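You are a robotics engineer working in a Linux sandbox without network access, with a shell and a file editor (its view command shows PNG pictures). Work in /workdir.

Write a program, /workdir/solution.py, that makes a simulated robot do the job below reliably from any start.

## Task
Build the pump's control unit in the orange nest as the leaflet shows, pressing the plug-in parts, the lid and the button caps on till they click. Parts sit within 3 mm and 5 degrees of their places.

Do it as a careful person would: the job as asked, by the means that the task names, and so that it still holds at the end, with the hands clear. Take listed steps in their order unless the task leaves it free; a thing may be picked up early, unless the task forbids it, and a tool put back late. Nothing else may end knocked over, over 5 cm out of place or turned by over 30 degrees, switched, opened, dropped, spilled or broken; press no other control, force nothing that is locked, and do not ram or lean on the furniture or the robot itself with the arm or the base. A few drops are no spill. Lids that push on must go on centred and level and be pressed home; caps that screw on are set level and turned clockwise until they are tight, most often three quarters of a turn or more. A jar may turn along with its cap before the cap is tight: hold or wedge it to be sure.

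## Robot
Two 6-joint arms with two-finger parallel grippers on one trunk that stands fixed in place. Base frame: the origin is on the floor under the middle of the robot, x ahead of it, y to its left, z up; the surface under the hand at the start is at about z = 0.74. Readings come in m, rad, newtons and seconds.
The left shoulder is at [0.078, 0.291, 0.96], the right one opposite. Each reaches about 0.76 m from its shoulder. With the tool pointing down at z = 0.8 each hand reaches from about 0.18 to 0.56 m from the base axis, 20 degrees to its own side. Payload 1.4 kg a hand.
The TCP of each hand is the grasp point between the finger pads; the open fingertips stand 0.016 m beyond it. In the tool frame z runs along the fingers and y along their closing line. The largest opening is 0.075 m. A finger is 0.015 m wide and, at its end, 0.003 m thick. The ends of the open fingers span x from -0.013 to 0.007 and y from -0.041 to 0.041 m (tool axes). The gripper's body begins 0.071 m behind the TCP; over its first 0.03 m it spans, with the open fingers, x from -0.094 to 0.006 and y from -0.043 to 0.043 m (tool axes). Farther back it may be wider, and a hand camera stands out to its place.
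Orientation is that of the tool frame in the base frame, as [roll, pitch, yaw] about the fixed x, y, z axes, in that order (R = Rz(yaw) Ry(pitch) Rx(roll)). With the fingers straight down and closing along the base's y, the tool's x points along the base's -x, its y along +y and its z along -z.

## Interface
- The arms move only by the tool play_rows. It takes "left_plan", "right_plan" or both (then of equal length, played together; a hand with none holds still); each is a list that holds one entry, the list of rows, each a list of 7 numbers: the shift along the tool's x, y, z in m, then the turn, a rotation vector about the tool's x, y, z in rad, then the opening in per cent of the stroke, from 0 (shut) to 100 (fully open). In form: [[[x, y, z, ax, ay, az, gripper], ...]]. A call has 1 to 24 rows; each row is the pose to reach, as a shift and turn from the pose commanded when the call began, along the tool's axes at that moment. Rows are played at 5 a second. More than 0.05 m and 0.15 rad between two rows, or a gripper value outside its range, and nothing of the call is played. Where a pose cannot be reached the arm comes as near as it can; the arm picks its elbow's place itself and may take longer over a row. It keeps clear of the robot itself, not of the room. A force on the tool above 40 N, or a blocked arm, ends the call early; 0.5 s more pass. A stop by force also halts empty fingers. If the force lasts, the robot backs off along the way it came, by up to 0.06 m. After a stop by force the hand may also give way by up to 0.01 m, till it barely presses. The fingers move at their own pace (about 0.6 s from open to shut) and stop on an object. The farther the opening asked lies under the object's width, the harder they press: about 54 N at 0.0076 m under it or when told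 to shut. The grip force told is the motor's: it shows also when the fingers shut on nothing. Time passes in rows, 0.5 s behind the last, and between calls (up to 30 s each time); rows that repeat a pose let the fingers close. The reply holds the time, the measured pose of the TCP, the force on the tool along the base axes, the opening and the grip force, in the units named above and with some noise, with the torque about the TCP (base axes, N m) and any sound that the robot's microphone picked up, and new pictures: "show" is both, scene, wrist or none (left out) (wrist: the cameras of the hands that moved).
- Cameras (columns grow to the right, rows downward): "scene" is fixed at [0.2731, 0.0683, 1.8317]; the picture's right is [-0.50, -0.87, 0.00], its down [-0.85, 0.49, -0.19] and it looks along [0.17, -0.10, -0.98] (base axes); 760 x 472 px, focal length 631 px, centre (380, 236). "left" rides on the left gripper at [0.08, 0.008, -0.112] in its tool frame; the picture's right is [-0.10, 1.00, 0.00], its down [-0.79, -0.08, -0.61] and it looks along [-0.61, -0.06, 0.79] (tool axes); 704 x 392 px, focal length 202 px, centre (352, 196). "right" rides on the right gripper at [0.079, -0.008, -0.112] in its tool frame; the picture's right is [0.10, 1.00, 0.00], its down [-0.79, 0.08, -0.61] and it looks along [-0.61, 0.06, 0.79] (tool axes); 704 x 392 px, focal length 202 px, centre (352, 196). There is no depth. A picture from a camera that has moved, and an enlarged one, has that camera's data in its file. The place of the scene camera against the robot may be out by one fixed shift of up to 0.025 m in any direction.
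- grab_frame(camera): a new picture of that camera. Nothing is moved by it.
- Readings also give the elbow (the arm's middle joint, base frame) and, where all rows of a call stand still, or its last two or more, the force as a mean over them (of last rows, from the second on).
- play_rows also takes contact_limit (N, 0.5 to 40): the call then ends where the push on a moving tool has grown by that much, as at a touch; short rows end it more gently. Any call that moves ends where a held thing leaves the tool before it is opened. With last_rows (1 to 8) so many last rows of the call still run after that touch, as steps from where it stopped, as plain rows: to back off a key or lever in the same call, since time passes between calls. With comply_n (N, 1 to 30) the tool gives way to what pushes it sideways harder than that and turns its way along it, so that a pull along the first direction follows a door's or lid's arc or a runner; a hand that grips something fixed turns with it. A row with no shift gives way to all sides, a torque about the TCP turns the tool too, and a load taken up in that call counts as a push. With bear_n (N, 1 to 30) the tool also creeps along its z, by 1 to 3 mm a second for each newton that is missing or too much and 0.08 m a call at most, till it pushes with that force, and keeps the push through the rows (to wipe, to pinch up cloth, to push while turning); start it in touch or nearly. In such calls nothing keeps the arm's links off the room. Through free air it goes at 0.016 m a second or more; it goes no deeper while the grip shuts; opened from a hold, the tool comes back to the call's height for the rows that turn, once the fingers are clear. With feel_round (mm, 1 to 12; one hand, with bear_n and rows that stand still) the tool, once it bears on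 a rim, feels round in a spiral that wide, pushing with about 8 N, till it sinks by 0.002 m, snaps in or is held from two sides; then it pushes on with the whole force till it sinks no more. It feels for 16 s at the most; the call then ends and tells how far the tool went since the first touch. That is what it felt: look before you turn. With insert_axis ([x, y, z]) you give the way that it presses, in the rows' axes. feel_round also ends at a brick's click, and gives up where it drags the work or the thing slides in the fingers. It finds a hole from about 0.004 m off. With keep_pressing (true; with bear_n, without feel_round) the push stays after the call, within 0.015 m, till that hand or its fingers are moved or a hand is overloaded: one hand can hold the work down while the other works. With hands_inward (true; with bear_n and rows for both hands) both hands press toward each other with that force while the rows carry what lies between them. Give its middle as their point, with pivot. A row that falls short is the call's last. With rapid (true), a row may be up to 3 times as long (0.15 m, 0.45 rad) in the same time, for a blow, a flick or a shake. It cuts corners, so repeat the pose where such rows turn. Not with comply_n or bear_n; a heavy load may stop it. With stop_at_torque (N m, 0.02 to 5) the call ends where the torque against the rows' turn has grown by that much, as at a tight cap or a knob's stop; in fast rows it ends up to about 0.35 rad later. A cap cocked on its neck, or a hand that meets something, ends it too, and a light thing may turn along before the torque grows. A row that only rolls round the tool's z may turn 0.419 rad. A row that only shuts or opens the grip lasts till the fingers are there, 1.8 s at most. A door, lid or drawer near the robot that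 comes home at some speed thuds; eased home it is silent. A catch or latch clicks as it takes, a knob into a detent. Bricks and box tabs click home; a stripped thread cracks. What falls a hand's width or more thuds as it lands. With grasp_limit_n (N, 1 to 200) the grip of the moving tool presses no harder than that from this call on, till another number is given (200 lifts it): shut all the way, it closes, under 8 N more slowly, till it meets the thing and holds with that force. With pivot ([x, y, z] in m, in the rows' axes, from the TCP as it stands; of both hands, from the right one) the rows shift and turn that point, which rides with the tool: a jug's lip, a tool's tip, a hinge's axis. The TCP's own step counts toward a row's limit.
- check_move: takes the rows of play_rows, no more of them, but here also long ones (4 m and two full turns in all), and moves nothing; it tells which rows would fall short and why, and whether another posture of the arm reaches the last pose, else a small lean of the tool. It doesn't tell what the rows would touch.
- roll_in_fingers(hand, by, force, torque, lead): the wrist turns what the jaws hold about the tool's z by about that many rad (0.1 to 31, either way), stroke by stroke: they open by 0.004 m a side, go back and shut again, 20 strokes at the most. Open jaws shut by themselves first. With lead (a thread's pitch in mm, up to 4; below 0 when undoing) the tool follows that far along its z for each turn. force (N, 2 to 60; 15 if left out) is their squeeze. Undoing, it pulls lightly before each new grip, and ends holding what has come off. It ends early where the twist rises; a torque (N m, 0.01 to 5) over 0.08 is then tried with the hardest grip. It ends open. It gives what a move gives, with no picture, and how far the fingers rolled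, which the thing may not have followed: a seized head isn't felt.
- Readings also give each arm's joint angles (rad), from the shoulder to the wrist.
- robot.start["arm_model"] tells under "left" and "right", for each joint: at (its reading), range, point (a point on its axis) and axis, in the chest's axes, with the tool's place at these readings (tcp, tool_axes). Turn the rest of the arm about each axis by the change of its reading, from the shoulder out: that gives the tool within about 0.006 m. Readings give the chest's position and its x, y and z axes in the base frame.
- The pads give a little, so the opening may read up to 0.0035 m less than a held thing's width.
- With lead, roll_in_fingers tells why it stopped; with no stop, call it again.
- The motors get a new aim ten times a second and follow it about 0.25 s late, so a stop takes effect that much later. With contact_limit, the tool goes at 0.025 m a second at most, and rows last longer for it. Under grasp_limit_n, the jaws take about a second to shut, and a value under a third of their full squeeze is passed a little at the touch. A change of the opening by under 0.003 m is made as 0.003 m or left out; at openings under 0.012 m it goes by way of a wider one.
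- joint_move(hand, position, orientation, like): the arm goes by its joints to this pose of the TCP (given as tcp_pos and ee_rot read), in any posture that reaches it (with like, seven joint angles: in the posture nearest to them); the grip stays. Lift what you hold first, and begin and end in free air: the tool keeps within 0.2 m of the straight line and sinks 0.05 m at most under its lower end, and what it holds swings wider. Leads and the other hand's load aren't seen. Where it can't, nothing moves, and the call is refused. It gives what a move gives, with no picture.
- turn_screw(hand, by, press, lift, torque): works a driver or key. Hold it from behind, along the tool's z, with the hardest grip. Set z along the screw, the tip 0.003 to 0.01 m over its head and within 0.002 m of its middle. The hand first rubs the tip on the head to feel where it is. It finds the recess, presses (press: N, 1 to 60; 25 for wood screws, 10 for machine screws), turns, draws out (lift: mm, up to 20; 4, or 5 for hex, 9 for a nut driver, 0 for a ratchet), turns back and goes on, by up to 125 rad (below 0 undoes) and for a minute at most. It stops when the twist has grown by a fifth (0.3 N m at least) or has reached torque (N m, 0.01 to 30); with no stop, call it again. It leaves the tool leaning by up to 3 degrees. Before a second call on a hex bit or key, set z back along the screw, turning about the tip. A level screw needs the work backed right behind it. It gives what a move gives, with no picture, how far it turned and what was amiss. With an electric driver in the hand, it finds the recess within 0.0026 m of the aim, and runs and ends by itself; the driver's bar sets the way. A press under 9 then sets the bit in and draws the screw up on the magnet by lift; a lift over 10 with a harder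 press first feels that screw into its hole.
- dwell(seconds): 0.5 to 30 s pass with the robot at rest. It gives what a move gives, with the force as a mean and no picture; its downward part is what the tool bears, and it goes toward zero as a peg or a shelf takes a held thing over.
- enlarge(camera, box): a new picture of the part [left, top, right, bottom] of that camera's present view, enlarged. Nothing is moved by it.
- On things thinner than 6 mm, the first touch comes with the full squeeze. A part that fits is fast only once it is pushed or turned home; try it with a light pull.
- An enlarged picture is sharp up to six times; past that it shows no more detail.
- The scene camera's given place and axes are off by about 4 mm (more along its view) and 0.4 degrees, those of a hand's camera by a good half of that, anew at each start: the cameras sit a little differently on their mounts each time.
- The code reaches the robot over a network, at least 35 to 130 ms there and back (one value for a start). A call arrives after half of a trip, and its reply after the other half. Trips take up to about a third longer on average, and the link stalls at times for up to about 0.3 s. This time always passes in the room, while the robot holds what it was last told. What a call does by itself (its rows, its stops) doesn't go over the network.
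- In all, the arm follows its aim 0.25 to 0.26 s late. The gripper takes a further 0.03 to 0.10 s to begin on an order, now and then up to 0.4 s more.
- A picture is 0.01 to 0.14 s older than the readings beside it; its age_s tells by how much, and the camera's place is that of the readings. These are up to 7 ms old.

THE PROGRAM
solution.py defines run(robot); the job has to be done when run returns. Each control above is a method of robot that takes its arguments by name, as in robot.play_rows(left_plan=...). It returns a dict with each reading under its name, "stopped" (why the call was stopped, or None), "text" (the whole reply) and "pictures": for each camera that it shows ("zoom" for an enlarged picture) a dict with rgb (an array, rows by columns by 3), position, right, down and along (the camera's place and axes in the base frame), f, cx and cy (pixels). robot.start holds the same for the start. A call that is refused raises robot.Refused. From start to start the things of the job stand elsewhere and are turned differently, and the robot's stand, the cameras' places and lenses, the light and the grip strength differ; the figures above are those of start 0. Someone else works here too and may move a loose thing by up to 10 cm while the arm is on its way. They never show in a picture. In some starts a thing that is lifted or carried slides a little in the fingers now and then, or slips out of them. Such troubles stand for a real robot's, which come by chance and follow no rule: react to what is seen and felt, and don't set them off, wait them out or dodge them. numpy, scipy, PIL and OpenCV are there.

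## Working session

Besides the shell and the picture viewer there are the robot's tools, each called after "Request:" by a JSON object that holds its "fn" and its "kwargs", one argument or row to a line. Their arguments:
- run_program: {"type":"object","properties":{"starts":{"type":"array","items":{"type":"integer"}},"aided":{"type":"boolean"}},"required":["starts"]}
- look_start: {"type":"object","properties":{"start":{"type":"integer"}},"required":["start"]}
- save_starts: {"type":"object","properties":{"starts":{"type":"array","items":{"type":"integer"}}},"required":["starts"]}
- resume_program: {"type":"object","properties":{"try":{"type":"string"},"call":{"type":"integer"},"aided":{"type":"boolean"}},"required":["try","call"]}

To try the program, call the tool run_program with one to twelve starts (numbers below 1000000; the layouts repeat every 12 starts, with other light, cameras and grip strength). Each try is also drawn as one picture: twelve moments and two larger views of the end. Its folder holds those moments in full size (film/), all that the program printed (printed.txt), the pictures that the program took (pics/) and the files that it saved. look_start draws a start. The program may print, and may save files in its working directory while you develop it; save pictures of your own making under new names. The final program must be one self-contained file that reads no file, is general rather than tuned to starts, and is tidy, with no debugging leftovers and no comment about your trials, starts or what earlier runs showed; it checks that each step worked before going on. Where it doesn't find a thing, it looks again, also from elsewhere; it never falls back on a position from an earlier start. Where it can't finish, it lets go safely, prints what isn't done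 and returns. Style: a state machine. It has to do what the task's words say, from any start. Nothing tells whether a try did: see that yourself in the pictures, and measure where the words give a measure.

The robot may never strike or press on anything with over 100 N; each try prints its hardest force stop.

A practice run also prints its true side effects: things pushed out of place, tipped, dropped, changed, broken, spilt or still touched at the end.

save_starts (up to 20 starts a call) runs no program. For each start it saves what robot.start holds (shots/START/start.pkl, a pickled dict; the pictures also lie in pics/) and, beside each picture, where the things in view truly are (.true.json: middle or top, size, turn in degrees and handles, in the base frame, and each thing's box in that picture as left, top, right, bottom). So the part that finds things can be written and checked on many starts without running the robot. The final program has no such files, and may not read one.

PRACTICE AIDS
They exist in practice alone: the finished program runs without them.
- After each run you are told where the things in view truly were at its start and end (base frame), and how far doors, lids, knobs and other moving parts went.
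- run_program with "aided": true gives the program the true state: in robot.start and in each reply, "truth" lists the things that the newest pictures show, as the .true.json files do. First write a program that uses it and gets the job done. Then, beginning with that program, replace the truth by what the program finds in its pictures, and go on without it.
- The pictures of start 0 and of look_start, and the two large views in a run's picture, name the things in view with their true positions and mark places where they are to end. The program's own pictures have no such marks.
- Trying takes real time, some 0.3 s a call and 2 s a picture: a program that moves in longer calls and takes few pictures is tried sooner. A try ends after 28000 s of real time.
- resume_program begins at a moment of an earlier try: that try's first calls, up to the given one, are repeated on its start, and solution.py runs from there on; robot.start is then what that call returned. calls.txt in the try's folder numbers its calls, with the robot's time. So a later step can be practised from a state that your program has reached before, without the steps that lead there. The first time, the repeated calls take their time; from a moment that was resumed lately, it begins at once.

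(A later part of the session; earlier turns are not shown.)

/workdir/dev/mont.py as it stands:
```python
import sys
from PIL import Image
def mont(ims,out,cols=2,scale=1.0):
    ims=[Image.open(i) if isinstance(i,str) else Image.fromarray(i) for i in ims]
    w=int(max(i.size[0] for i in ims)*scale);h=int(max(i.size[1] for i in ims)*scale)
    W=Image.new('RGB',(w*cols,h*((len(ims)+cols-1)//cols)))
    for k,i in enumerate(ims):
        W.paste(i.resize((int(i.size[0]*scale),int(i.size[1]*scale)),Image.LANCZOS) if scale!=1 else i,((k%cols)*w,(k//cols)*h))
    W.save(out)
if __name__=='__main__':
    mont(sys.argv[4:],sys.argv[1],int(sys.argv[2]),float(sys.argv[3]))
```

```bash
cd /workdir; cat src/5_arm.py
```

```text
# ---------------------------------------------------------------- the arm's geometry
# Joint angles: azimuth, shoulder, elbow, wrist pitch, wrist roll, spin.

SIDE = {'left': 1, 'right': -1}
DOWN = np.diag([-1.0, 1, -1])
LOWEST = np.array([-2.5, -1.5, 0.42, -1.536, -1.536, -2.059])
HIGHEST = np.array([2.5, 2.059, 3.0, 1.536, 1.536, 2.059])
AXES = [2, 1, 1, 1, 0, 2]
STIFFNESS = np.array([80, 80, 80, 11, 11, 11])
STICTION = np.array([0.24, 0.65, 0.45, 0.33, 0.32, 0.38]) * DEG
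SCATTER = np.array([0.09, 0.15, 0.3, 0.19, 0.1, 0.1]) * DEG
SHAKEN = np.array([1, 0, 0, 1, 1, 1])
SAG = np.array([0, 0.1, 0.03, 0.3, 0, 0]) * DEG
HANG = np.array([0, 0, 0, 0.07, 0.135, 0]) * DEG
BACKLASH = np.array([0.16, 0, 0, 0, 0, 0]) * DEG
WEIGHTS = ((0, (0, 0, 0)), (11.8, (0, 0, 0.132)), (9.8, (0.12, 0, 0.05)), (4.4, (0, 0, -0.05)), (3.4, (0, 0, -0.03)),
           (6.9, (0, 0, -0.07)))
UPPER_ARM, FOREARM, WRIST, HAND = 0.264, (0.245, 0.06), 0.074, np.array([0.044, 0, 0.1663])
CAMERA = np.array([0.0795, 0, -0.1127])
WIDEST = 0.075


def shoulder(side):
    return np.array([0.06, 0.3 * side, 0.96])


def stand(points):
    """The height over the bench of the robot's own stand, with a margin."""
    return 0.132 * (points[..., 0] < 0.172) * (np.abs(points[..., 1]) < 0.42)


def links(side, q):
    """The frames of the six joints and of the tool."""
    steps = (pose(rot('z', q[0]), shoulder(side)),
             pose(rot('y', q[1]), (0.02, 0, 0)),
             pose(rot('y', q[2] - math.pi / 2), (0, 0, UPPER_ARM)),
             pose(rot('y', q[3] - math.pi / 2), (FOREARM[0], 0, FOREARM[1])),
             pose(rot('x', q[4]), (0, 0, -WRIST)),
             pose(rot('z', q[5])),
             pose(DOWN, DOWN @ HAND))
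    return list(itertools.accumulate(steps, np.matmul))


def jacobian(frames, point):
    axes = np.array([T[:3, k] for T, k in zip(frames, AXES)])
    return np.c_[np.cross(axes, point - np.array([T[:3, 3] for T in frames[:6]])), axes].T


def flexure(side, q):
    """How far the joints give under the arm's weight, and how they turn for a shift of the tool."""
    frames = links(side, q)
    centres = np.array([apply(T, centre) for T, (_, centre) in zip(frames, WEIGHTS)])
    weights = np.array([weight for weight, _ in WEIGHTS])
    moments = np.array([weights[k:] @ (centres[k:] - frames[k][:3, 3]) for k in range(6)])
    J = jacobian(frames, frames[6][:3, 3])
    torque = (np.cross(UP, moments) * J[3:].T).sum(1)
    return SAG * torque + HANG * np.tanh(torque / 0.05), np.linalg.solve(J.T @ J + 1e-6 * np.eye(6), J[:3].T)


def joints_for(side, T):
    """The joint angles for tool poses; the elbow is straight where they are out of reach."""
    x, z = -T[..., :3, 0], T[..., :3, 2]
    wrist = T[..., :3, 3] - T[..., :3, :3] @ HAND - shoulder(side)
    azimuth = np.arctan2(wrist[..., 1], wrist[..., 0])
    out = np.stack([np.cos(azimuth), np.sin(azimuth), 0 * azimuth], -1)
    pitch = np.arctan2(-(z * out).sum(-1), -z[..., 2])
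    roll = np.arcsin(np.clip((z * np.cross(UP, out)).sum(-1), -1, 1))
    ahead = np.cos(pitch)[..., None] * out - np.sin(pitch)[..., None] * UP
    spin = np.arctan2((x * np.cross(ahead, z)).sum(-1), (x * ahead).sum(-1))
    r = (wrist * out).sum(-1) - 0.02 + WRIST * np.sin(pitch)
    h = wrist[..., 2] + WRIST * np.cos(pitch)
    lower = math.hypot(*FOREARM)
    bend = np.arccos(np.clip((r * r + h * h - UPPER_ARM ** 2 - lower ** 2) / (2 * UPPER_ARM * lower), -1, 1))
    lean = np.arctan2(r, h) - np.arctan2(lower * np.sin(bend), UPPER_ARM + lower * np.cos(bend))
    elbow = bend + math.atan2(FOREARM[1], FOREARM[0])
    return np.stack([azimuth, lean, elbow, pitch + math.pi - lean - elbow, roll, spin], -1)


def room(q):
    return np.minimum(q - LOWEST, HIGHEST - q)


def strain(q, least=0.08):
    """0 for an easy posture, more near the joints' ends, infinite at them."""
    cost = (ramp(room(q), 0.4, 0.08) ** 2).sum(-1) + 7 * ramp(q[..., 2], 56 * DEG, 29 * DEG) ** 2
    return np.where(room(q).min(-1) > least, cost, np.inf)


def gripper_solids(width):
    solids = [Block('hidden', (-94, 8), (-width / MM / 2 - 28, width / MM / 2 + 28), (-72, -49)),
              Block('hidden', (-94, 8), (-58, 58), (-101, -72))]
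    sections = ((-50, -68, 3, 24), (-11.4, -30, 1.1, 7.8), (15.7, -7, 0.58, 2.95))
    for s in (-1, 1):
        for (z0, back0, in0, out0), (z1, back1, in1, out1) in zip(sections, sections[1:]):
            y = sorted(s * (width / MM / 2 + d) for d in (in0, out0))
            solids.append(Block('finger', (back0, 5.5), y, (z0, z1),
                                flare=(back0 - back1, 0, *(in0 - in1, out1 - out0)[::s])))
    return solids


def hull_points():
    """Points on the shut gripper: x, y, z, the side that they move to as it opens, and the room that they need."""
    def line(a, b, step):
        return np.linspace(a, b, int(np.linalg.norm(np.subtract(a, b)) / step) + 2)

    def box(x, y, z):
        return np.array(np.meshgrid(x, line(*y, 12), z)).reshape(3, -1).T

    finger = [line((-10, y, 15.7), (5.5, y, 15.7), 4) for y in (0.3, 3)]
    for sections in (((5.5, 3, 15.7), (5.5, 7.8, -11), (5.5, 25, -52), (5.5, 25, -71)),
                     ((-10, 3, 15.7), (-32, 7.8, -11), (-72, 25, -52), (-94, 25, -71)),
                     ((5.5, 0.3, 15.7), (5.5, 1, -25)), ((-10, 0.3, 15.7), (-45, 1, -25))):
        finger += [line(a, b, 5 if a[2] > 0 else 9)[1:] for a, b in zip(sections, sections[1:])]
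    finger = np.concatenate(finger)
    body = np.concatenate([box(x, (-50, 50), (-71, -101)) for x in (-94, 6)]
                          + [box(x, (-23, 23), z) for x, z in ((89, -105), (101, -122), (70, -120))])
    points = np.concatenate([finger, finger * [1, -1, 1], body])
    sides = np.repeat([1, -1, 0], [len(finger), len(finger), len(body)])
    margins = 1.5 + 4 * ramp(np.hypot(points[:, 0], points[:, 2] - 15.7), 12, 110)
    return points * MM, sides, margins * MM


HULL, HULL_SIDES, HULL_MARGINS = hull_points()


def hull(opening):
    return HULL + np.outer(HULL_SIDES, (0, opening / 2, 0))


def camera_mount(side):
    return pose(rot('z', (90 + 5.6 * side) * DEG) @ rot('x', -37.75 * DEG), CAMERA + (0, 0.0078 * side, 0))


def camera_pose(shot):
    R = np.array([shot['right'], shot['down'], shot['along']]).T
    return pose(Rotation.from_matrix(R).as_matrix(), shot['position'])


# ---------------------------------------------------------------- moving an arm

class Interrupted(Exception):
    """The robot ended a move early."""


def row_length(twist):
    """The size of a step, in rows of a comfortable length."""
    return np.maximum(np.linalg.norm(twist[..., :3], axis=-1) / 0.04, np.linalg.norm(twist[..., 3:], axis=-1) / 0.125)


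class Arm:
    """One arm with its camera. Joint angles are as the motors read them; poses are true ones."""

    def __init__(self, robot, hand):
        self.robot, self.hand, self.side = robot, hand, SIDE[hand]
        self.offsets, self.shift, self.slack = np.zeros(6), np.zeros(3), np.zeros(6)
        self.mount = self.seen_mount = camera_mount(self.side)
        self.gain = np.ones(3, np.float32)
        self.opening, self.load, self.heard = WIDEST, np.zeros((0, 3)), ''
        self.read(robot.start)
        self.aim = self.q

    def read(self, reply):
        """Takes the joint angles from their own readings and from the tool's, which is finer."""
        T = pose(Rotation.from_euler('xyz', reply[self.hand + '_ee_rot']).as_matrix(), reply[self.hand + '_tcp_pos'])
        a, s = reply[self.hand + '_joint angles'], self.side
        q = np.array([-s * a[0], a[1], a[3], a[4], s * (a[5] - math.pi / 2), s * a[6]])
        frames, weight = links(s, q), np.repeat([7, 1], 3)
        J = jacobian(frames, T[:3, 3]) * weight[:, None]
        error = gap(frames[6], T, np.zeros(3)) * weight
        self.q = q + np.linalg.solve(J.T @ J + np.eye(6), J.T @ error)
        self.width = reply[self.hand + '_gripper_width']

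    def frames(self, q, flexed=None):
        droop, per_shift = flexed or flexure(self.side, q)
        return links(self.side, q + self.offsets + droop + per_shift @ self.shift)

    def tool(self, q=None):
        return self.frames(self.q + self.slack if q is None else q)[6]

    def rough_joints(self, T):
        return joints_for(self.side, shifted(T, -self.shift)) - self.offsets

    def joints(self, T):
        q = wanted = self.rough_joints(T)
        for _ in range(3 if wanted[2] > LOWEST[2] else 0):
            q = q + np.clip(wanted - self.rough_joints(self.tool(q)), -0.1, 0.1)
        return q

    def rates(self, point):
        """How a point of the tool moves and turns with each joint's reading."""
        T = self.tool(self.q)
        return np.array([gap(T, self.tool(self.q + 1e-3 * step), point) for step in np.eye(6)]).T / 1e-3

    def fingers(self):
        return gripper_solids(self.width), self.tool()

    # -------- pictures

    def develop(self, shot):
        self.q = joints_for(self.side, camera_pose(shot) @ inv(camera_mount(self.side)))
        return Picture(shot['rgb'] * self.gain, self.tool() @ self.mount, shot['f'], shot['cx'], shot['cy'])

    def frame(self):
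        return self.develop(self.robot.grab_frame(camera=self.hand)['pictures'][self.hand])

    def zoom(self, points, margin):
        """An enlarged picture round these points."""
        shot = self.robot.start['pictures'][self.hand]
        whole = Picture(shot['rgb'], self.tool() @ self.mount, shot['f'], shot['cx'], shot['cy'])
        uv, pad = whole.project(points), margin / whole.grain(points)[:, None]
        low, high = (uv - pad).min(0), (uv + pad).max(0)
        size = whole.size * np.clip(((high - low) / whole.size).max(), 1 / 6, 1)
        corner = np.clip((low + high - size) / 2, 0, whole.size - size)
        box = [int(round(v)) for v in (*corner, *(corner + size))]
        return self.develop(self.robot.enlarge(camera=self.hand, box=box)['pictures']['zoom'])

    # -------- plain moves

    def jump(self, q):
        """Goes to a posture by the robot's own joint move, which also tells us what it is commanded to."""
        T, s = links(self.side, q)[6], self.side
        like = [-s * q[0], q[1], 0, q[2], q[3], math.pi / 2 + s * q[4], s * q[5]]
        self.read(self.robot.joint_move(hand=self.hand, position=T[:3, 3].tolist(), like=[float(v) for v in like],
                                        orientation=Rotation.from_matrix(T[:3, :3]).as_euler('xyz').tolist()))
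        self.aim = q

    def play(self, path):
        """Commands these postures, a row each, or more where a step is too long for one."""
        ahead = list(np.clip(path, LOWEST - (0, 0, 0.05, 0, 0, 0), HIGHEST))
        while ahead:
            start, rows = inv(links(self.side, self.aim)[6]), [np.zeros(6)]
            while ahead and len(rows) <= 24 and np.linalg.norm(rows[-1][3:]) < 2:
                row = to_twist(start @ links(self.side, ahead[0])[6])
                if row_length(row - rows[-1]) > 1.18:
                    ahead.insert(0, (self.aim + ahead[0]) / 2)
                else:
                    rows.append(row)
                    self.aim = ahead.pop(0)
            plan = [[*row.tolist(), float(100 * self.opening / WIDEST)] for row in rows[1:]]
            reply = self.robot.play_rows(**{self.hand + '_plan': [plan]})
            self.heard += reply['text']
            self.read(reply)
            self.slack = -BACKLASH * np.tanh((self.aim - self.q) / 0.002)
            if reply['stopped']:
                self.aim = self.q
                raise Interrupted(reply['stopped'])

    def glide(self, waypoints, pace=1.0):
        """Follows straight lines in joint space, with a gentle start and end."""
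        path = [self.aim, *np.clip(waypoints, LOWEST - (0, 0, 0.05, 0, 0, 0), HIGHEST)]
        path = np.concatenate([path[:1]] + [np.linspace(a, b, 7)[1:] for a, b in zip(path, path[1:])])
        tools = [links(self.side, q)[6] for q in path]
        steps = np.array([to_twist(inv(a) @ b) for a, b in zip(tools, tools[1:])])
        along = np.r_[0, np.cumsum(row_length(steps) + 1e-6)]
        count = math.ceil(along[-1] / pace) + 2
        k = np.arange(count)
        speed = np.minimum(np.minimum(k + 1, count - k) / 3, 1)
        marks = np.cumsum(speed) / speed.sum() * along[-1]
        self.play(np.array([np.interp(np.r_[marks, along[-1]], along, joint) for joint in path.T]).T)

    def grip(self, opening):
        self.opening = min(opening, WIDEST)
        self.play([self.aim] * 4)

    def raised(self, q, by):
        """The posture that much higher, leaning outward if the arm needs it."""
        T = shifted(self.tool(q), by * UP)
        lean = 2 * DEG * np.array([math.sin(q[0]), -math.cos(q[0]), 0])
        for k in range(30):
            higher = self.joints(turned(T, k * lean, T[:3, 3]))
            if room(higher).min() > min(0.04, room(q).min() - 0.01):
                return higher
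        return q - np.array([0, 2.5, 0, 0, 0, 0]) * by

    def above(self, q, level):
        """The posture raised till the gripper and its load are above a level."""
        points = np.concatenate([hull(self.opening), self.load])
        for _ in range(3):
            placed = apply(self.tool(q), points)
            short = (np.maximum(level, BENCH + stand(placed - (0.02, 0, 0))) - placed[:, 2]).max()
            if short > MM:
                q = self.raised(q, short)
        return q

    def go(self, q, pace=1.0, via=()):
        """Glides to a posture, commanding as much more as friction will hold back."""
        before = via[-1] if len(via) else self.q
        self.glide([*via, q + STICTION * np.clip((q - before) / (0.5 * DEG), -1, 1)], pace)

    def go_straight(self, q, pace=0.4):
        a, b = self.tool(), self.tool(q)
        way = to_twist(inv(a) @ b)
        via = [self.joints(a @ from_twist(way * part)) for part in (0.25, 0.5, 0.75)]
        self.go(q, pace, [step for step in via if room(step).min() > -0.05])

    def lift(self, level):
        higher = self.above(self.q, level)
        if self.tool(higher)[2, 3] > self.tool()[2, 3] + 6 * MM:
            self.go_straight(higher)

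    def travel(self, q, level):
        """Goes to above a posture, keeping above a level on the way."""
        self.lift(level)
        path = [self.above(step, level) for step in np.linspace(self.q, self.above(q, level), 7)[1:]]
        self.go(path[-1], 1.0, path[:-1])
        self.aim = self.q + np.clip(self.aim - self.q, -1.5 * STICTION, 1.5 * STICTION)

    # -------- fine moves

    def settle(self, goal, point, tolerance, axes=np.eye(3), tries=12):
        """Brings a point of the tool to its place at the goal in spite of the joints' stick and slip.

        tolerance is three shifts in mm along `axes` and three turns in degrees. Every joint that
        moves lands a little at random, so each try moves only those that are worth it. The light
        joints get there with a fading shake, which leaves them in the middle of their friction.
        It ends early where the tool touches something."""
        scale = np.block([[axes.T, np.zeros((3, 3))], [np.zeros((3, 3)), np.eye(3)]])
        scale /= (np.array(tolerance) * np.repeat([MM, DEG], 3))[:, None]
        choices = np.array(list(itertools.product((0, 1), repeat=6)))[1:]
        extra, self.slack = np.zeros(6), np.zeros(6)
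        for attempt in range(tries):
            error = scale @ gap(self.tool(), goal, point)
            if attempt and error @ error < 1:
                return True
            J = scale @ self.rates(point)
            steps = np.linalg.pinv(J * choices[:, None]) @ error * choices
            left = ((error - steps @ J.T) ** 2).sum(1)
            scatter = choices @ ((J * SCATTER) ** 2).sum(0)
            merit = np.where(left < 0.6, left + 0.3 * scatter, 1e3 + left) + 1e6 * (choices[:, 0] + attempt == 0)
            step = steps[merit.argmin()]
            before, way = self.q, np.sign(step)
            push, shake = way * STICTION * (1 - SHAKEN), np.abs(way) * STICTION * SHAKEN
            aim = before + step + push + way * extra
            self.play([aim + size * shake for size in (3, -3, 2.5, -2, 1.5, -1, 0)])
            if (np.abs(self.aim - self.q) > 4 * STICTION + 0.3 * DEG).any():
                self.play([self.q] * 2)
                break
            moved = ((self.q - before) * way > 0.1 * DEG) | (shake != 0)
            self.aim = self.aim - 0.35 * moved * (self.aim - self.q - push)
            extra, self.slack = np.where(moved | (step == 0), 0, extra + 0.1 * DEG), np.zeros(6)
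        return False

    def come_down(self, goal, point):
        """Lines up straight above a goal, and goes down to it."""
        q = self.joints(goal)
        above = self.raised(q, 0.02)
        self.go_straight(above, 0.5)
        self.settle(self.tool(above), point, (1.8, 1.8, 5, 2, 2, 1.5), tries=4)
        self.go_straight(q, 0.3)

    def skid(self, point):
        """The level direction in which the soft joints let a point of the tool slide when it is pushed onto something."""
        J = jacobian(self.frames(self.q), apply(self.tool(), point))[:3]
        return unit(J / STIFFNESS @ J[2] * (1, 1, 0))

    def swung(self, T, point, by):
        """The tool pose reached from T by the shoulder joint alone when a point of the tool has risen by that much."""
        q = self.joints(T)
        start, step = self.tool(q), np.array([0, 1.0, 0, 0, 0, 0])
        rate = gap(start, self.tool(q + 0.01 * step), point)[2] / 0.01
        return self.tool(q + step * by / rate) @ inv(start) @ T

    def lower(self, point, by):
        """Lowers a point of the tool by the shoulder joint alone, so that the others stay where they are."""
        aim = self.q.copy()
        aim[1] += STICTION[1] - by / self.rates(point)[2, 1]
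        self.play(np.linspace(self.aim, aim, 7)[[1, 2, 3, 4, 5, 6, 6]])

    def press(self, point, force, pace=0.15):
        """Pushes straight down at a point of the tool, by commanding what the soft joints will give."""
        J = jacobian(self.frames(self.q), apply(self.tool(), point))
        self.glide([self.q - force * J[2] / STIFFNESS], pace)
```

```bash
cd /workdir; python3 dev/seg.py 'fuse carrier' 025 2>/dev/null | head -5; cat dev/c11.py; cat dev/lib.py | head -60; grep -n "fuse carrier" runs/025_start38/trace.txt | head -40
```

```text
36 l12 -5 q [-21 63 54 61 -7 109] 572 align 591 insert off(0.3,0.0 t-0.9,0.2 y-0.3) low(-0.7,1.1,6.2) SNAP19 borne(-1.8,-1.6,-5.0 t-1,1) 595 release 599 check (0.7,-0.2,1.0 s0.60) plan
37 r24 25 q [ 34 62 55 41 -12 -35] 448 align 456 insert off(-0.1,0.2 t-0.3,0.2 y-1.1) low(-1.7,-0.7,5.1) SNAP19 borne(-0.8,3.2,-6.8 t0,0) 460 release 464 check (-0.1,0.4,0.1 s0.71) plan
38 r12 -10 q [ 20 63 54 59 12 -113] 387 align 395 insert off(0.6,0.4 t0.3,0.0 y-0.5) low(-0.1,-0.4,5.3) borne(-3.6,1.3,0.2 t1,1) seen(0.2,-0.3,5.3 t-0,-1) 402 align 443 insert off(-0.2,0.2 t-0.6,-0.5 y-0.9) low(-1.6,-1.0,5.9) borne(-5.0,0.9,0.8 t-1,0) seen(0.6,-0.2,6.4 t-1,-1) 450 align 462 insert off(-0.3,0.1 t-0.1,-0.2 y-0.7) low(-3.6,0.9,5.0) borne(-6.7,3.3,0.9 t0,1) seen(-1.3,1.9,7.0 t0,-0) 469 align 476 insert off(-0.1,0.1 t0.2,0.0 y-0.7) low(-0.9
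40 l12 -5 q [-23 62 54 59 -5 108] 441 align 449 insert off(0.3,-0.5 t-0.3,0.2 y-0.2) low(1.3,-0.6,6.1) SNAP19 borne(-0.3,-3.3,-4.6 t-1,1) 453 release 457 check (0.7,-0.2,1.4 s0.61) plan
41 l24 25 q [-22 62 55 41 9 18] 407 align 426 insert off(-0.3,-0.3 t-0.4,-0.6 y-0.1) low(-1.7,-0.2,6.5) SNAP19 borne(-0.2,3.8,-3.8 t1,-1) 430 release 434 check (0.0,0.2,0.2 s0.71) plan
from held import *
s,a,b,name=int(sys.argv[1]),int(sys.argv[2]),int(sys.argv[3]),sys.argv[4];d=f'/workdir/runs/024_start{s}';log={l[0]:l for l in pickle.load(open(d+'/log.pkl','rb'))[0]}
job=load(f'{d}/state_{a:04d}.pkl')[0];arm=job.step.arm;g=job.step.source@job.step.grip
print('plan: cap in tool',apply(inv(job.step.grip),job.part.kind.middle)/MM)
for c in range(a+1,b):
    l=log[c];r=l[3]
    if arm.hand+'_joint angles' in r: arm.read(r)
    ts=[t for t in r.get('truth',[]) or [] if t['name']==name]
    t=min(ts,key=lambda t:np.linalg.norm(np.array(t['centre'])-g[:3,3])) if ts else None
    print(c,l[1],arm.tool(arm.q)[:3,3]/MM,np.degrees(arm.q).round(),round(arm.width/MM,1),t and (t['centre'],t['tilt'],apply(inv(arm.tool(arm.q)),np.array(t['centre']))/MM))
import sys,pickle,glob,os
sys.path.insert(0,'/workdir');sys.path.insert(0,'/workdir/dev')
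import core
from core import *
from mont import mont
np.set_printoptions(precision=2,suppress=True,linewidth=200)
class U(pickle.Unpickler):
    def persistent_load(self,k): return getattr(core,k)
    def find_class(self,m,n):
        o=getattr(core,n,None)
        return o if isinstance(o,type) and o.__module__=='core' else super().find_class(m,n)
def load(p): return U(open(p,'rb')).load()
def fl(p): return Picture(p.rgb.astype(np.float32),p.T,p.f,*p.centre)
def rundir(r): return glob.glob(f'/workdir/runs/{r}*')[0] if '_' not in r else '/workdir/runs/'+r
def fitfile(r,c): return glob.glob(f'{rundir(r)}/fit_{int(c):04d}_*.pkl')[0]
def draw(im,pic,group,T,others,col=(0,255,0),n=110):
    e=Edges(group,T,pic,others,measure(group)[1]/n)
    for u in e.uv: cv2.circle(im,(int(u[0]*8-4),int(u[1]*8-4)),6,col,-1,cv2.LINE_AA,3)
    return im
def u8(pic): return np.ascontiguousarray(np.clip(pic.rgb,0,255).astype('uint8'))
def overlay(path,raw=False):
    pic,fs=load(path);im=u8(pic);best={}
    for f in fs:
        k=(f[7],f[0][-1][0][0].colour)
        if k not in best or f[6][1]>=best[k][6][1]: best[k]=f
    txt=os.path.basename(path)[4:-4]
    for (k,f),c in zip(best.items(),[(0,255,0),(255,0,255),(0,255,255),(255,255,0)]*3):
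        if not raw: draw(im,pic,f[0],f[6][0],f[2],c)
        txt+=f' {k[0]}={f[6][1]:.2f}'
    cv2.putText(im,txt,(4,14),0,0.45,(255,255,255),1,cv2.LINE_AA)
    return im
if __name__=='__main__':
    # lib.py RUN CALL[r] ...
    ims=[]
    r=sys.argv[1]
    for a in sys.argv[2:]:
        if '_' in a: r=a;continue
        if a[0]=='w': ims.append(u8(load(f'{rundir(r)}/wide_{int(a[1:]):04d}.pkl')[0]))
        else: ims.append(overlay(fitfile(r,a.rstrip('r')),a.endswith('r')))
    mont(ims,'/workdir/v/o.png',2 if len(ims)<=6 else 3,1.0 if len(ims)<=6 else 0.8)
37:[70 157s 236r] look fuse carrier
39:[72 160s 242r] look_for_top fuse carrier
41:[74 164s 246r] choose fuse carrier
228:[355 700s 887r] plan fuse carrier
230:[355 700s 888r] pick fuse carrier
232:[365 722s 904r] carry fuse carrier
234:[369 731s 915r] set_down fuse carrier
235:[376 744s 930r] choose fuse carrier
236:[376 744s 930r] plan fuse carrier
238:[376 744s 930r] pick fuse carrier
240:[384 760s 951r] carry fuse carrier
242:[387 765s 964r] align fuse carrier
249:[395 776s 988r] insert fuse carrier
257:[402 791s 1026r] align fuse carrier
270:[443 863s 1165r] insert fuse carrier
278:[450 877s 1199r] align fuse carrier
287:[462 895s 1238r] insert fuse carrier
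295:[469 909s 1266r] align fuse carrier
300:[476 919s 1283r] insert fuse carrier
308:[483 934s 1313r] align fuse carrier
315:[493 949s 1340r] insert fuse carrier
323:[500 964s 1370r] align fuse carrier
332:[515 986s 1410r] insert fuse carrier
340:[522 1002s 1436r] align fuse carrier
351:[556 1061s 1536r] insert fuse carrier
359:[563 1076s 1563r] align fuse carrier
374:[604 1148s 1678r] align fuse carrier
375:gave up: dev cap fuse carrier
376:[604 1148s 1678r] put_aside fuse carrier
377:[606 1154s 1685r] set_down fuse carrier
378:not done (dev cap fuse carrier): fuse carrier, display, lid, red cap, yellow cap, first white cap, second white cap
379:[615 1172s 1703r] choose fuse carrier
```

```bash
cd /workdir; sed -n 37,42p runs/025_start38/trace.txt; sed -n 228,300p runs/025_start38/trace.txt | cut -c1-170; ls runs/025_start38/ | grep -E "fit_0(07[0-4]|35[5-9]|3[6-9].|40.)"; cd dev; python3 lib.py 025_start38 72r 74r 357r 378r 386r 401r
```

```text
[70 157s 236r] look fuse carrier
      fit 72 recognise/brown=0.66
[72 160s 242r] look_for_top fuse carrier
      fit 74 find_again/brown=0.71
[74 164s 246r] choose fuse carrier
[74 164s 246r] look display
[355 700s 887r] plan fuse carrier
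      right w=24 [ 435 -446  761] tilt -40 q [-40  68  66  68  37 -56] -> bench up=1.0 [340 -15 757] tilt 50 q [ 32  34 129 -16  43  43]
[355 700s 888r] pick fuse carrier
      fit 359 find_again/brown=0.56
[365 722s 904r] carry fuse carrier
      fit 369 see_held/brown=0.71
[369 731s 915r] set_down fuse carrier
[376 744s 930r] choose fuse carrier
[376 744s 930r] plan fuse carrier
      right w=12 [343  -1 769] tilt -10 q [ 39  58  70  61   9 -41] -> SEAT [532 -45 787] tilt -10 q [  20   63   54   59   12 -113]
[376 744s 930r] pick fuse carrier
      fit 378 find_again/brown=0.69
[384 760s 951r] carry fuse carrier
      fit 387 see_held/brown=0.49
[387 765s 964r] align fuse carrier
   off [-3.64 10.89  0.64] [4.08 2.25 2.76] gap 44.7
      fit 388 see_station/green=0.57 see_held/brown=0.53
   off [0.4  1.29 0.01] [ 0.3   0.13 -0.72] gap 6.9
      fit 393 see_station/green=0.59 see_held/brown=0.46
   off [0.56 0.4  0.  ] [ 0.33  0.01 -0.53] gap 5.4
      fit 395 see_station/green=0.59 see_held/brown=0.44
[395 776s 988r] insert fuse carrier
   lowered [-0.07 -0.39  5.29] [ 0.09 -0.02 -0.34] False
   pressed 7 False
   pressed 13 False
   pressed 19 False
   borne [-3.65  1.28  0.21] [ 0.52  0.82 -0.33] False
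   seen [ 0.21 -0.34  5.31] [-0.06 -1.    0.02]
      fit 401 see_station/green=0.56 see_held/brown=0.49
[402 791s 1026r] align fuse carrier
   off [-1.13  3.29 -0.  ] [ 0.83  0.17 -0.61] gap 3.1
      fit 403 see_station/green=0.58 see_held/brown=0.47
   off [-1.02 -0.34  0.01] [ 0.29 -0.15 -1.05] gap 5.9
      fit 414 see_station/green=0.59 see_held/brown=0.44
   off [ 2.19  0.56 -0.01] [-0.51 -1.7   0.25] gap 4.7
      fit 419 see_station/green=0.60 see_held/brown=0.46
   off [ 0.62  0.93 -0.  ] [-0.6   1.11 -0.5 ] gap 5.5
      fit 423 see_station/green=0.60 see_held/brown=0.45
   off [ 0.98  1.54 -0.  ] [-0.54 -0.05  0.17] gap 4.6
      fit 433 see_station/green=0.59 see_held/brown=0.50
   off [-0.21  0.17  0.  ] [-0.61 -0.45 -0.88] gap 4.5
      fit 443 see_station/green=0.59 see_held/brown=0.45
[443 863s 1165r] insert fuse carrier
   lowered [-1.65 -1.04  5.9 ] [-0.89 -0.65 -0.8 ] False
   pressed 7 False
   pressed 13 False
   pressed 19 False
   borne [-5.02  0.86  0.76] [-0.51  0.21 -0.79] False
   seen [ 0.58 -0.25  6.37] [-0.81 -1.48 -0.71]
      fit 449 see_station/green=0.57 see_held/brown=0.47
[450 877s 1199r] align fuse carrier
   off [-0.93  3.49 -0.  ] [ 0.82 -0.15 -1.29] gap 3.5
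      fit 451 see_station/green=0.59 see_held/brown=0.47
   off [-0.65 -0.54  0.  ] [-0.06 -0.18 -0.38] gap 3.4
      fit 458 see_station/green=0.59 see_held/brown=0.48
   off [ 0.38  0.8  -0.  ] [-0.16 -0.25  0.24] gap 3.7
      fit 460 see_station/green=0.60 see_held/brown=0.53
   off [-0.33  0.09  0.  ] [-0.05 -0.16 -0.7 ] gap 3.4
      fit 462 see_station/green=0.58 see_held/brown=0.46
[462 895s 1238r] insert fuse carrier
   lowered [-3.6   0.87  4.97] [ 0.07 -0.13 -0.68] False
   pressed 7 False
   pressed 13 False
   pressed 19 False
   borne [-6.68  3.29  0.89] [ 0.41  0.73 -0.67] False
   seen [-1.26  1.91  6.96] [ 0.22 -0.11 -1.2 ]
      fit 468 see_station/green=0.59 see_held/brown=0.45
[469 909s 1266r] align fuse carrier
   off [-4.09  7.75  0.01] [ 1.9   0.83 -1.48] gap 2.2
      fit 470 see_station/green=0.60 see_held/brown=0.42
   off [-0.12  0.12  0.  ] [ 0.2   0.02 -0.73] gap 5.4
      fit 476 see_station/green=0.58 see_held/brown=0.43
[476 919s 1283r] insert fuse carrier
fit_0070_look.pkl
fit_0072_look.pkl
fit_0074_look_for_top.pkl
fit_0355_check.pkl
fit_0359_pick.pkl
fit_0369_carry.pkl
fit_0378_pick.pkl
fit_0387_carry.pkl
fit_0388_align.pkl
fit_0393_align.pkl
fit_0395_align.pkl
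fit_0401_insert.pkl
fit_0403_align.pklTraceback (most recent call last):
  File "/workdir/dev/lib.py", line 39, in <module>
    else: ims.append(overlay(fitfile(r,a.rstrip('r')),a.endswith('r')))
                             ~~~~~~~^^^^^^^^^^^^^^^^^
  File "/workdir/dev/lib.py", line 15, in fitfile
    def fitfile(r,c): return glob.glob(f'{rundir(r)}/fit_{int(c):04d}_*.pkl')[0]
                             ~~~~~~~~~~~~~~~~~~~~~~~~~~~~~~~~~~~~~~~~~~~~~~~~^^^
IndexError: list index out of range
```

```bash
cd /workdir/dev; python3 lib.py 025_start38 72r 74r 359r 378r 387r 401r
```

```text
(no output)
```

View /workdir/v/o.png

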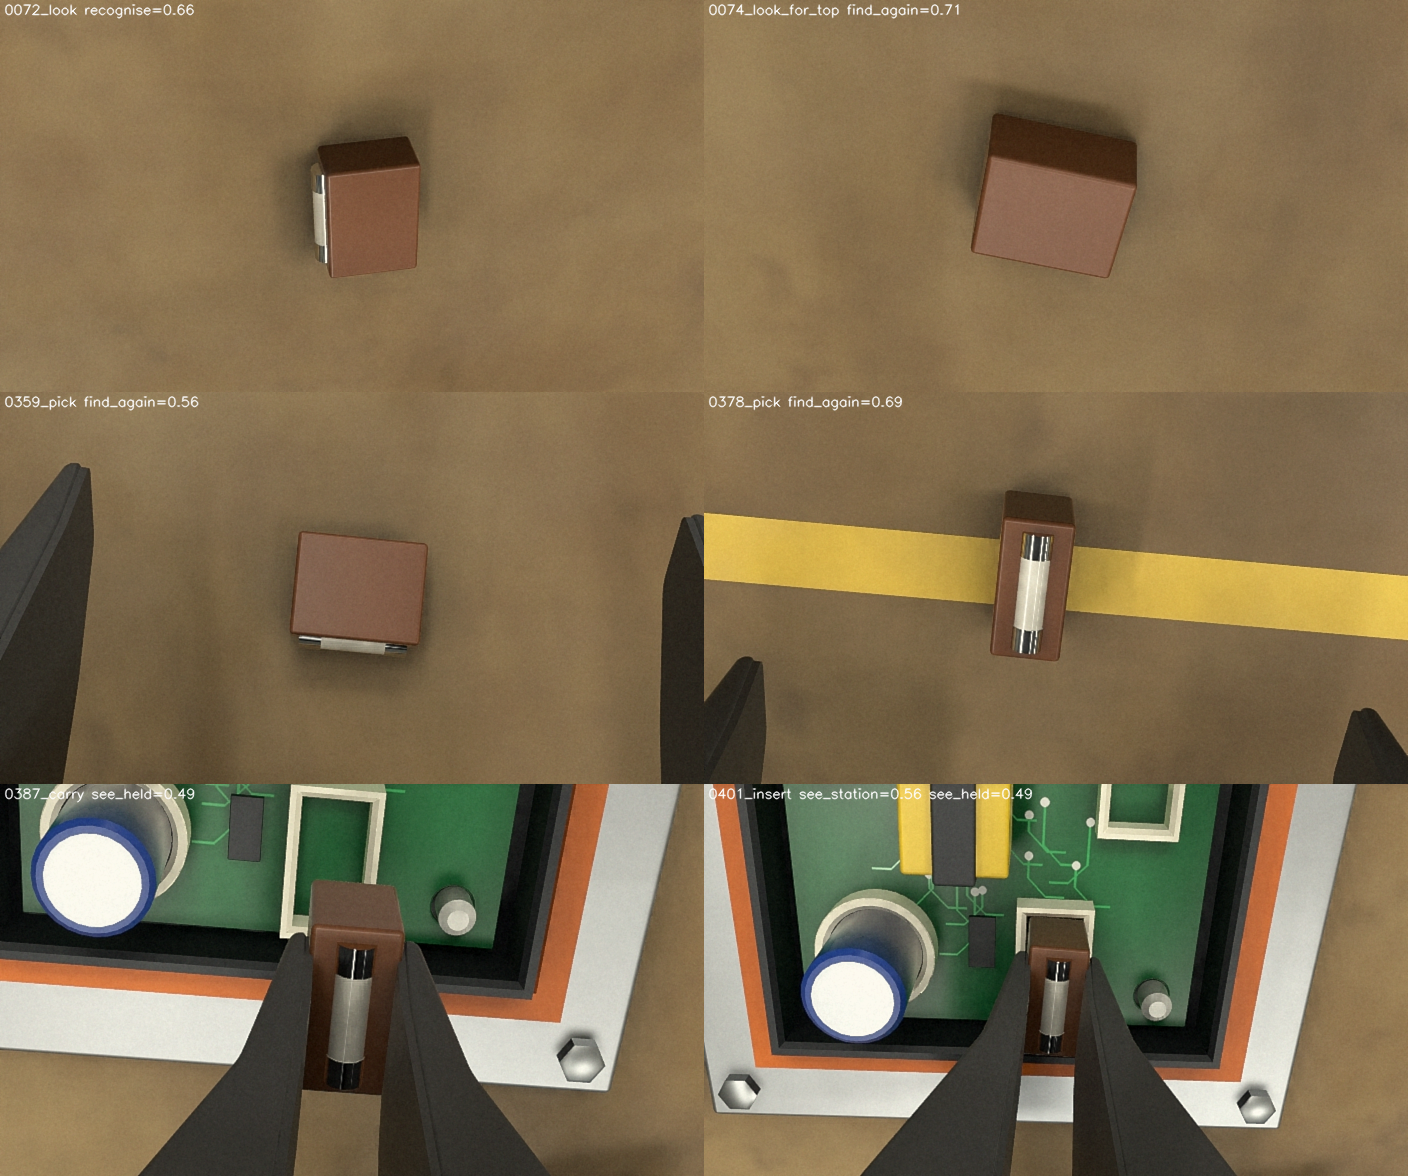

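```bash
cd /workdir/dev; cat crop2.py; cat held.py; cat c4.py; python3 crop2.py 025_start38 387 395 401 443 449 468
```

```text
# crop2.py [RUN] CALL ...: enlarged view of the held part, raw | overlay of the first see_held fit
from lib import *
ims=[];r=None
for a in sys.argv[1:]:
    if '_' in a: r=a;continue
    pic,fs=load(fitfile(r,a));f=next(x for x in fs if x[7]=='see_held');T=f[6][0]
    uv=pic.project(apply(T,corners_of(f[0][0][0])));c=(uv.min(0)+uv.max(0))/2;h=np.ptp(uv,axis=0).max()*0.95
    k=350/(2*h);M=np.array([[k,0,175-k*c[0]],[0,k,175-k*c[1]]])
    im=cv2.warpAffine(u8(pic),M,(350,350),flags=cv2.INTER_CUBIC);im2=im.copy()
    for u in Edges(f[0],T,pic,f[2],measure(f[0])[1]/70).uv: cv2.circle(im2,tuple(((u-c)*k+175).astype(int)),1,(0,255,0),-1)
    for u in Edges([(f[2][0][0],np.eye(4))],f[2][0][1],pic,[(f[0][0][0],T)],0.001).uv: cv2.circle(im2,tuple(((u-c)*k+175).astype(int)),1,(255,0,255),-1)
    cv2.putText(im,f'{r[-2:]} {a} {f[6][1]:.2f}',(4,14),0,0.45,(255,255,0),1,cv2.LINE_AA)
    ims.append(np.hstack([im,im2]))
mont(ims,'/workdir/v/o.png',2,1.0)
# dataset of held-part pictures with truth -> v/held_RUN.pkl ; report errors along / across the sight
from lib import *
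import re,multiprocessing as mp
NESTS={0:(.52,.1),3:(.52,.1),4:(.52,.1),7:(.52,.1),10:(.52,.1),1:(.52,.05),2:(.52,0),5:(.57,.15),6:(.52,-.05),8:(.57,.05),9:(.52,.15),11:(.52,.15)}
TN={'case':'black case','heat sink':'heat sink','board':'circuit board','capacitor':'capacitor','relay':'relay','fuse carrier':'fuse carrier','display':'number display','lid':'blue lid','red cap':'red button cap','yellow cap':'yellow button cap','first white cap':'white button cap','second white cap':'white button cap'}
MID={'case':(0,0,9.65),'heat sink':(0,0,16),'board':(0,0,14),'capacitor':(0,0,15),'relay':(0,0,12),'fuse carrier':(0,0,9.6),'display':(0,0,17),'lid':(0,9,23)}
KIND={s[0]:s[1] for s in LEAFLET}
def gather(d):
    s=int(d.split('start')[1]);N=pose(rot('z',-90*DEG),(*NESTS[s%12],0.7484))
    log={l[0]:l[3] for l in pickle.load(open(d+'/log.pkl','rb'))[0]}
    marks=[(int(m[1]),m[2],m[3].strip()) for m in (re.match(r'\[(\d+) .*\] (\w+) (.*)',l) for l in open(d+'/trace.txt')) if m]
    out=[]
    for f in sorted(glob.glob(d+'/fit_*_align.pkl')):
        c=int(os.path.basename(f)[4:8]);name=[m for m in marks if m[0]<c][-1][2]
        c0=[m[0] for m in marks if m[0]<c and m[1]=='carry'][-1]
        pic,fs=load(f);st=[x for x in fs if x[7]=='see_station' and (len(x[0])>1 or name=='case')];h=[x for x in fs if x[7]=='see_held']
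        if not st or not h: continue
        S=max(st,key=lambda x:x[6][1])[6][0];T0=h[0][1]
        ts=[apply(S@inv(N),np.array(t['centre'])) for t in log[c].get('truth',[]) if t['name']==TN[name]]
        if not ts: continue
        t=min(ts,key=lambda t:np.linalg.norm(t-T0[:3,3]))
        job=load(f'{d}/state_{c0:04d}.pkl')[0]
        out.append(dict(s=s,c=c,c0=c0,name=name,pic=pic,T0=T0,T=h[0][6][0],share=h[0][6][1],others=h[0][2],axes=h[0][5],true=t,picked=h[0][2][0][1]@job.in_hand if job.in_hand is not None else T0))
    return out
def err(e,T):
    m=apply(T,np.array(MID.get(e['name'],(0,0,6)))*MM);sight=unit(m-e['pic'].eye);d=(m-e['true'])/MM
    side=unit(np.cross(sight,UP));return np.array([d@sight,d@np.cross(side,sight),d@side])
def group(n): return 'white cap' if 'white' in n else n
def report(D,Ts):
    for n in dict.fromkeys(group(s[0]) for s in LEAFLET):
        E=np.array([[*err(e,T)] for e,T in zip(D,Ts) if group(e['name'])==n])
        if len(E): print(f'{n:13s} n={len(E):3d} median {np.median(E,0)} sd {E.std(0)} depth range {np.percentile(E[:,0],[2,10,90,98])}')
if __name__=='__main__':
    with mp.Pool(2) as p: D=sum(p.map(gather,sorted(glob.glob(f'/workdir/runs/{sys.argv[1]}_*'))),[])
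    pickle.dump(D,open(f'/workdir/v/held_{sys.argv[1]}.pkl','wb'))
    print('fitted');report(D,[e['T'] for e in D]);print('as picked');report(D,[e['picked'] for e in D])
from held import *
D=[e for e in load('/workdir/v/held_024.pkl') if e['name']==sys.argv[1]]
for e in D:
    T=e['T'];m=apply(T,np.array(MID[e['name']])*MM)
    print(e['s'],e['c0'],e['c'],'err',err(e,T).round(1),'xyz',((m-e['true'])/MM).round(1),'picked',err(e,e['picked']).round(1),round(e['share'],2),'z',round(e['true'][2]/MM,1))
```

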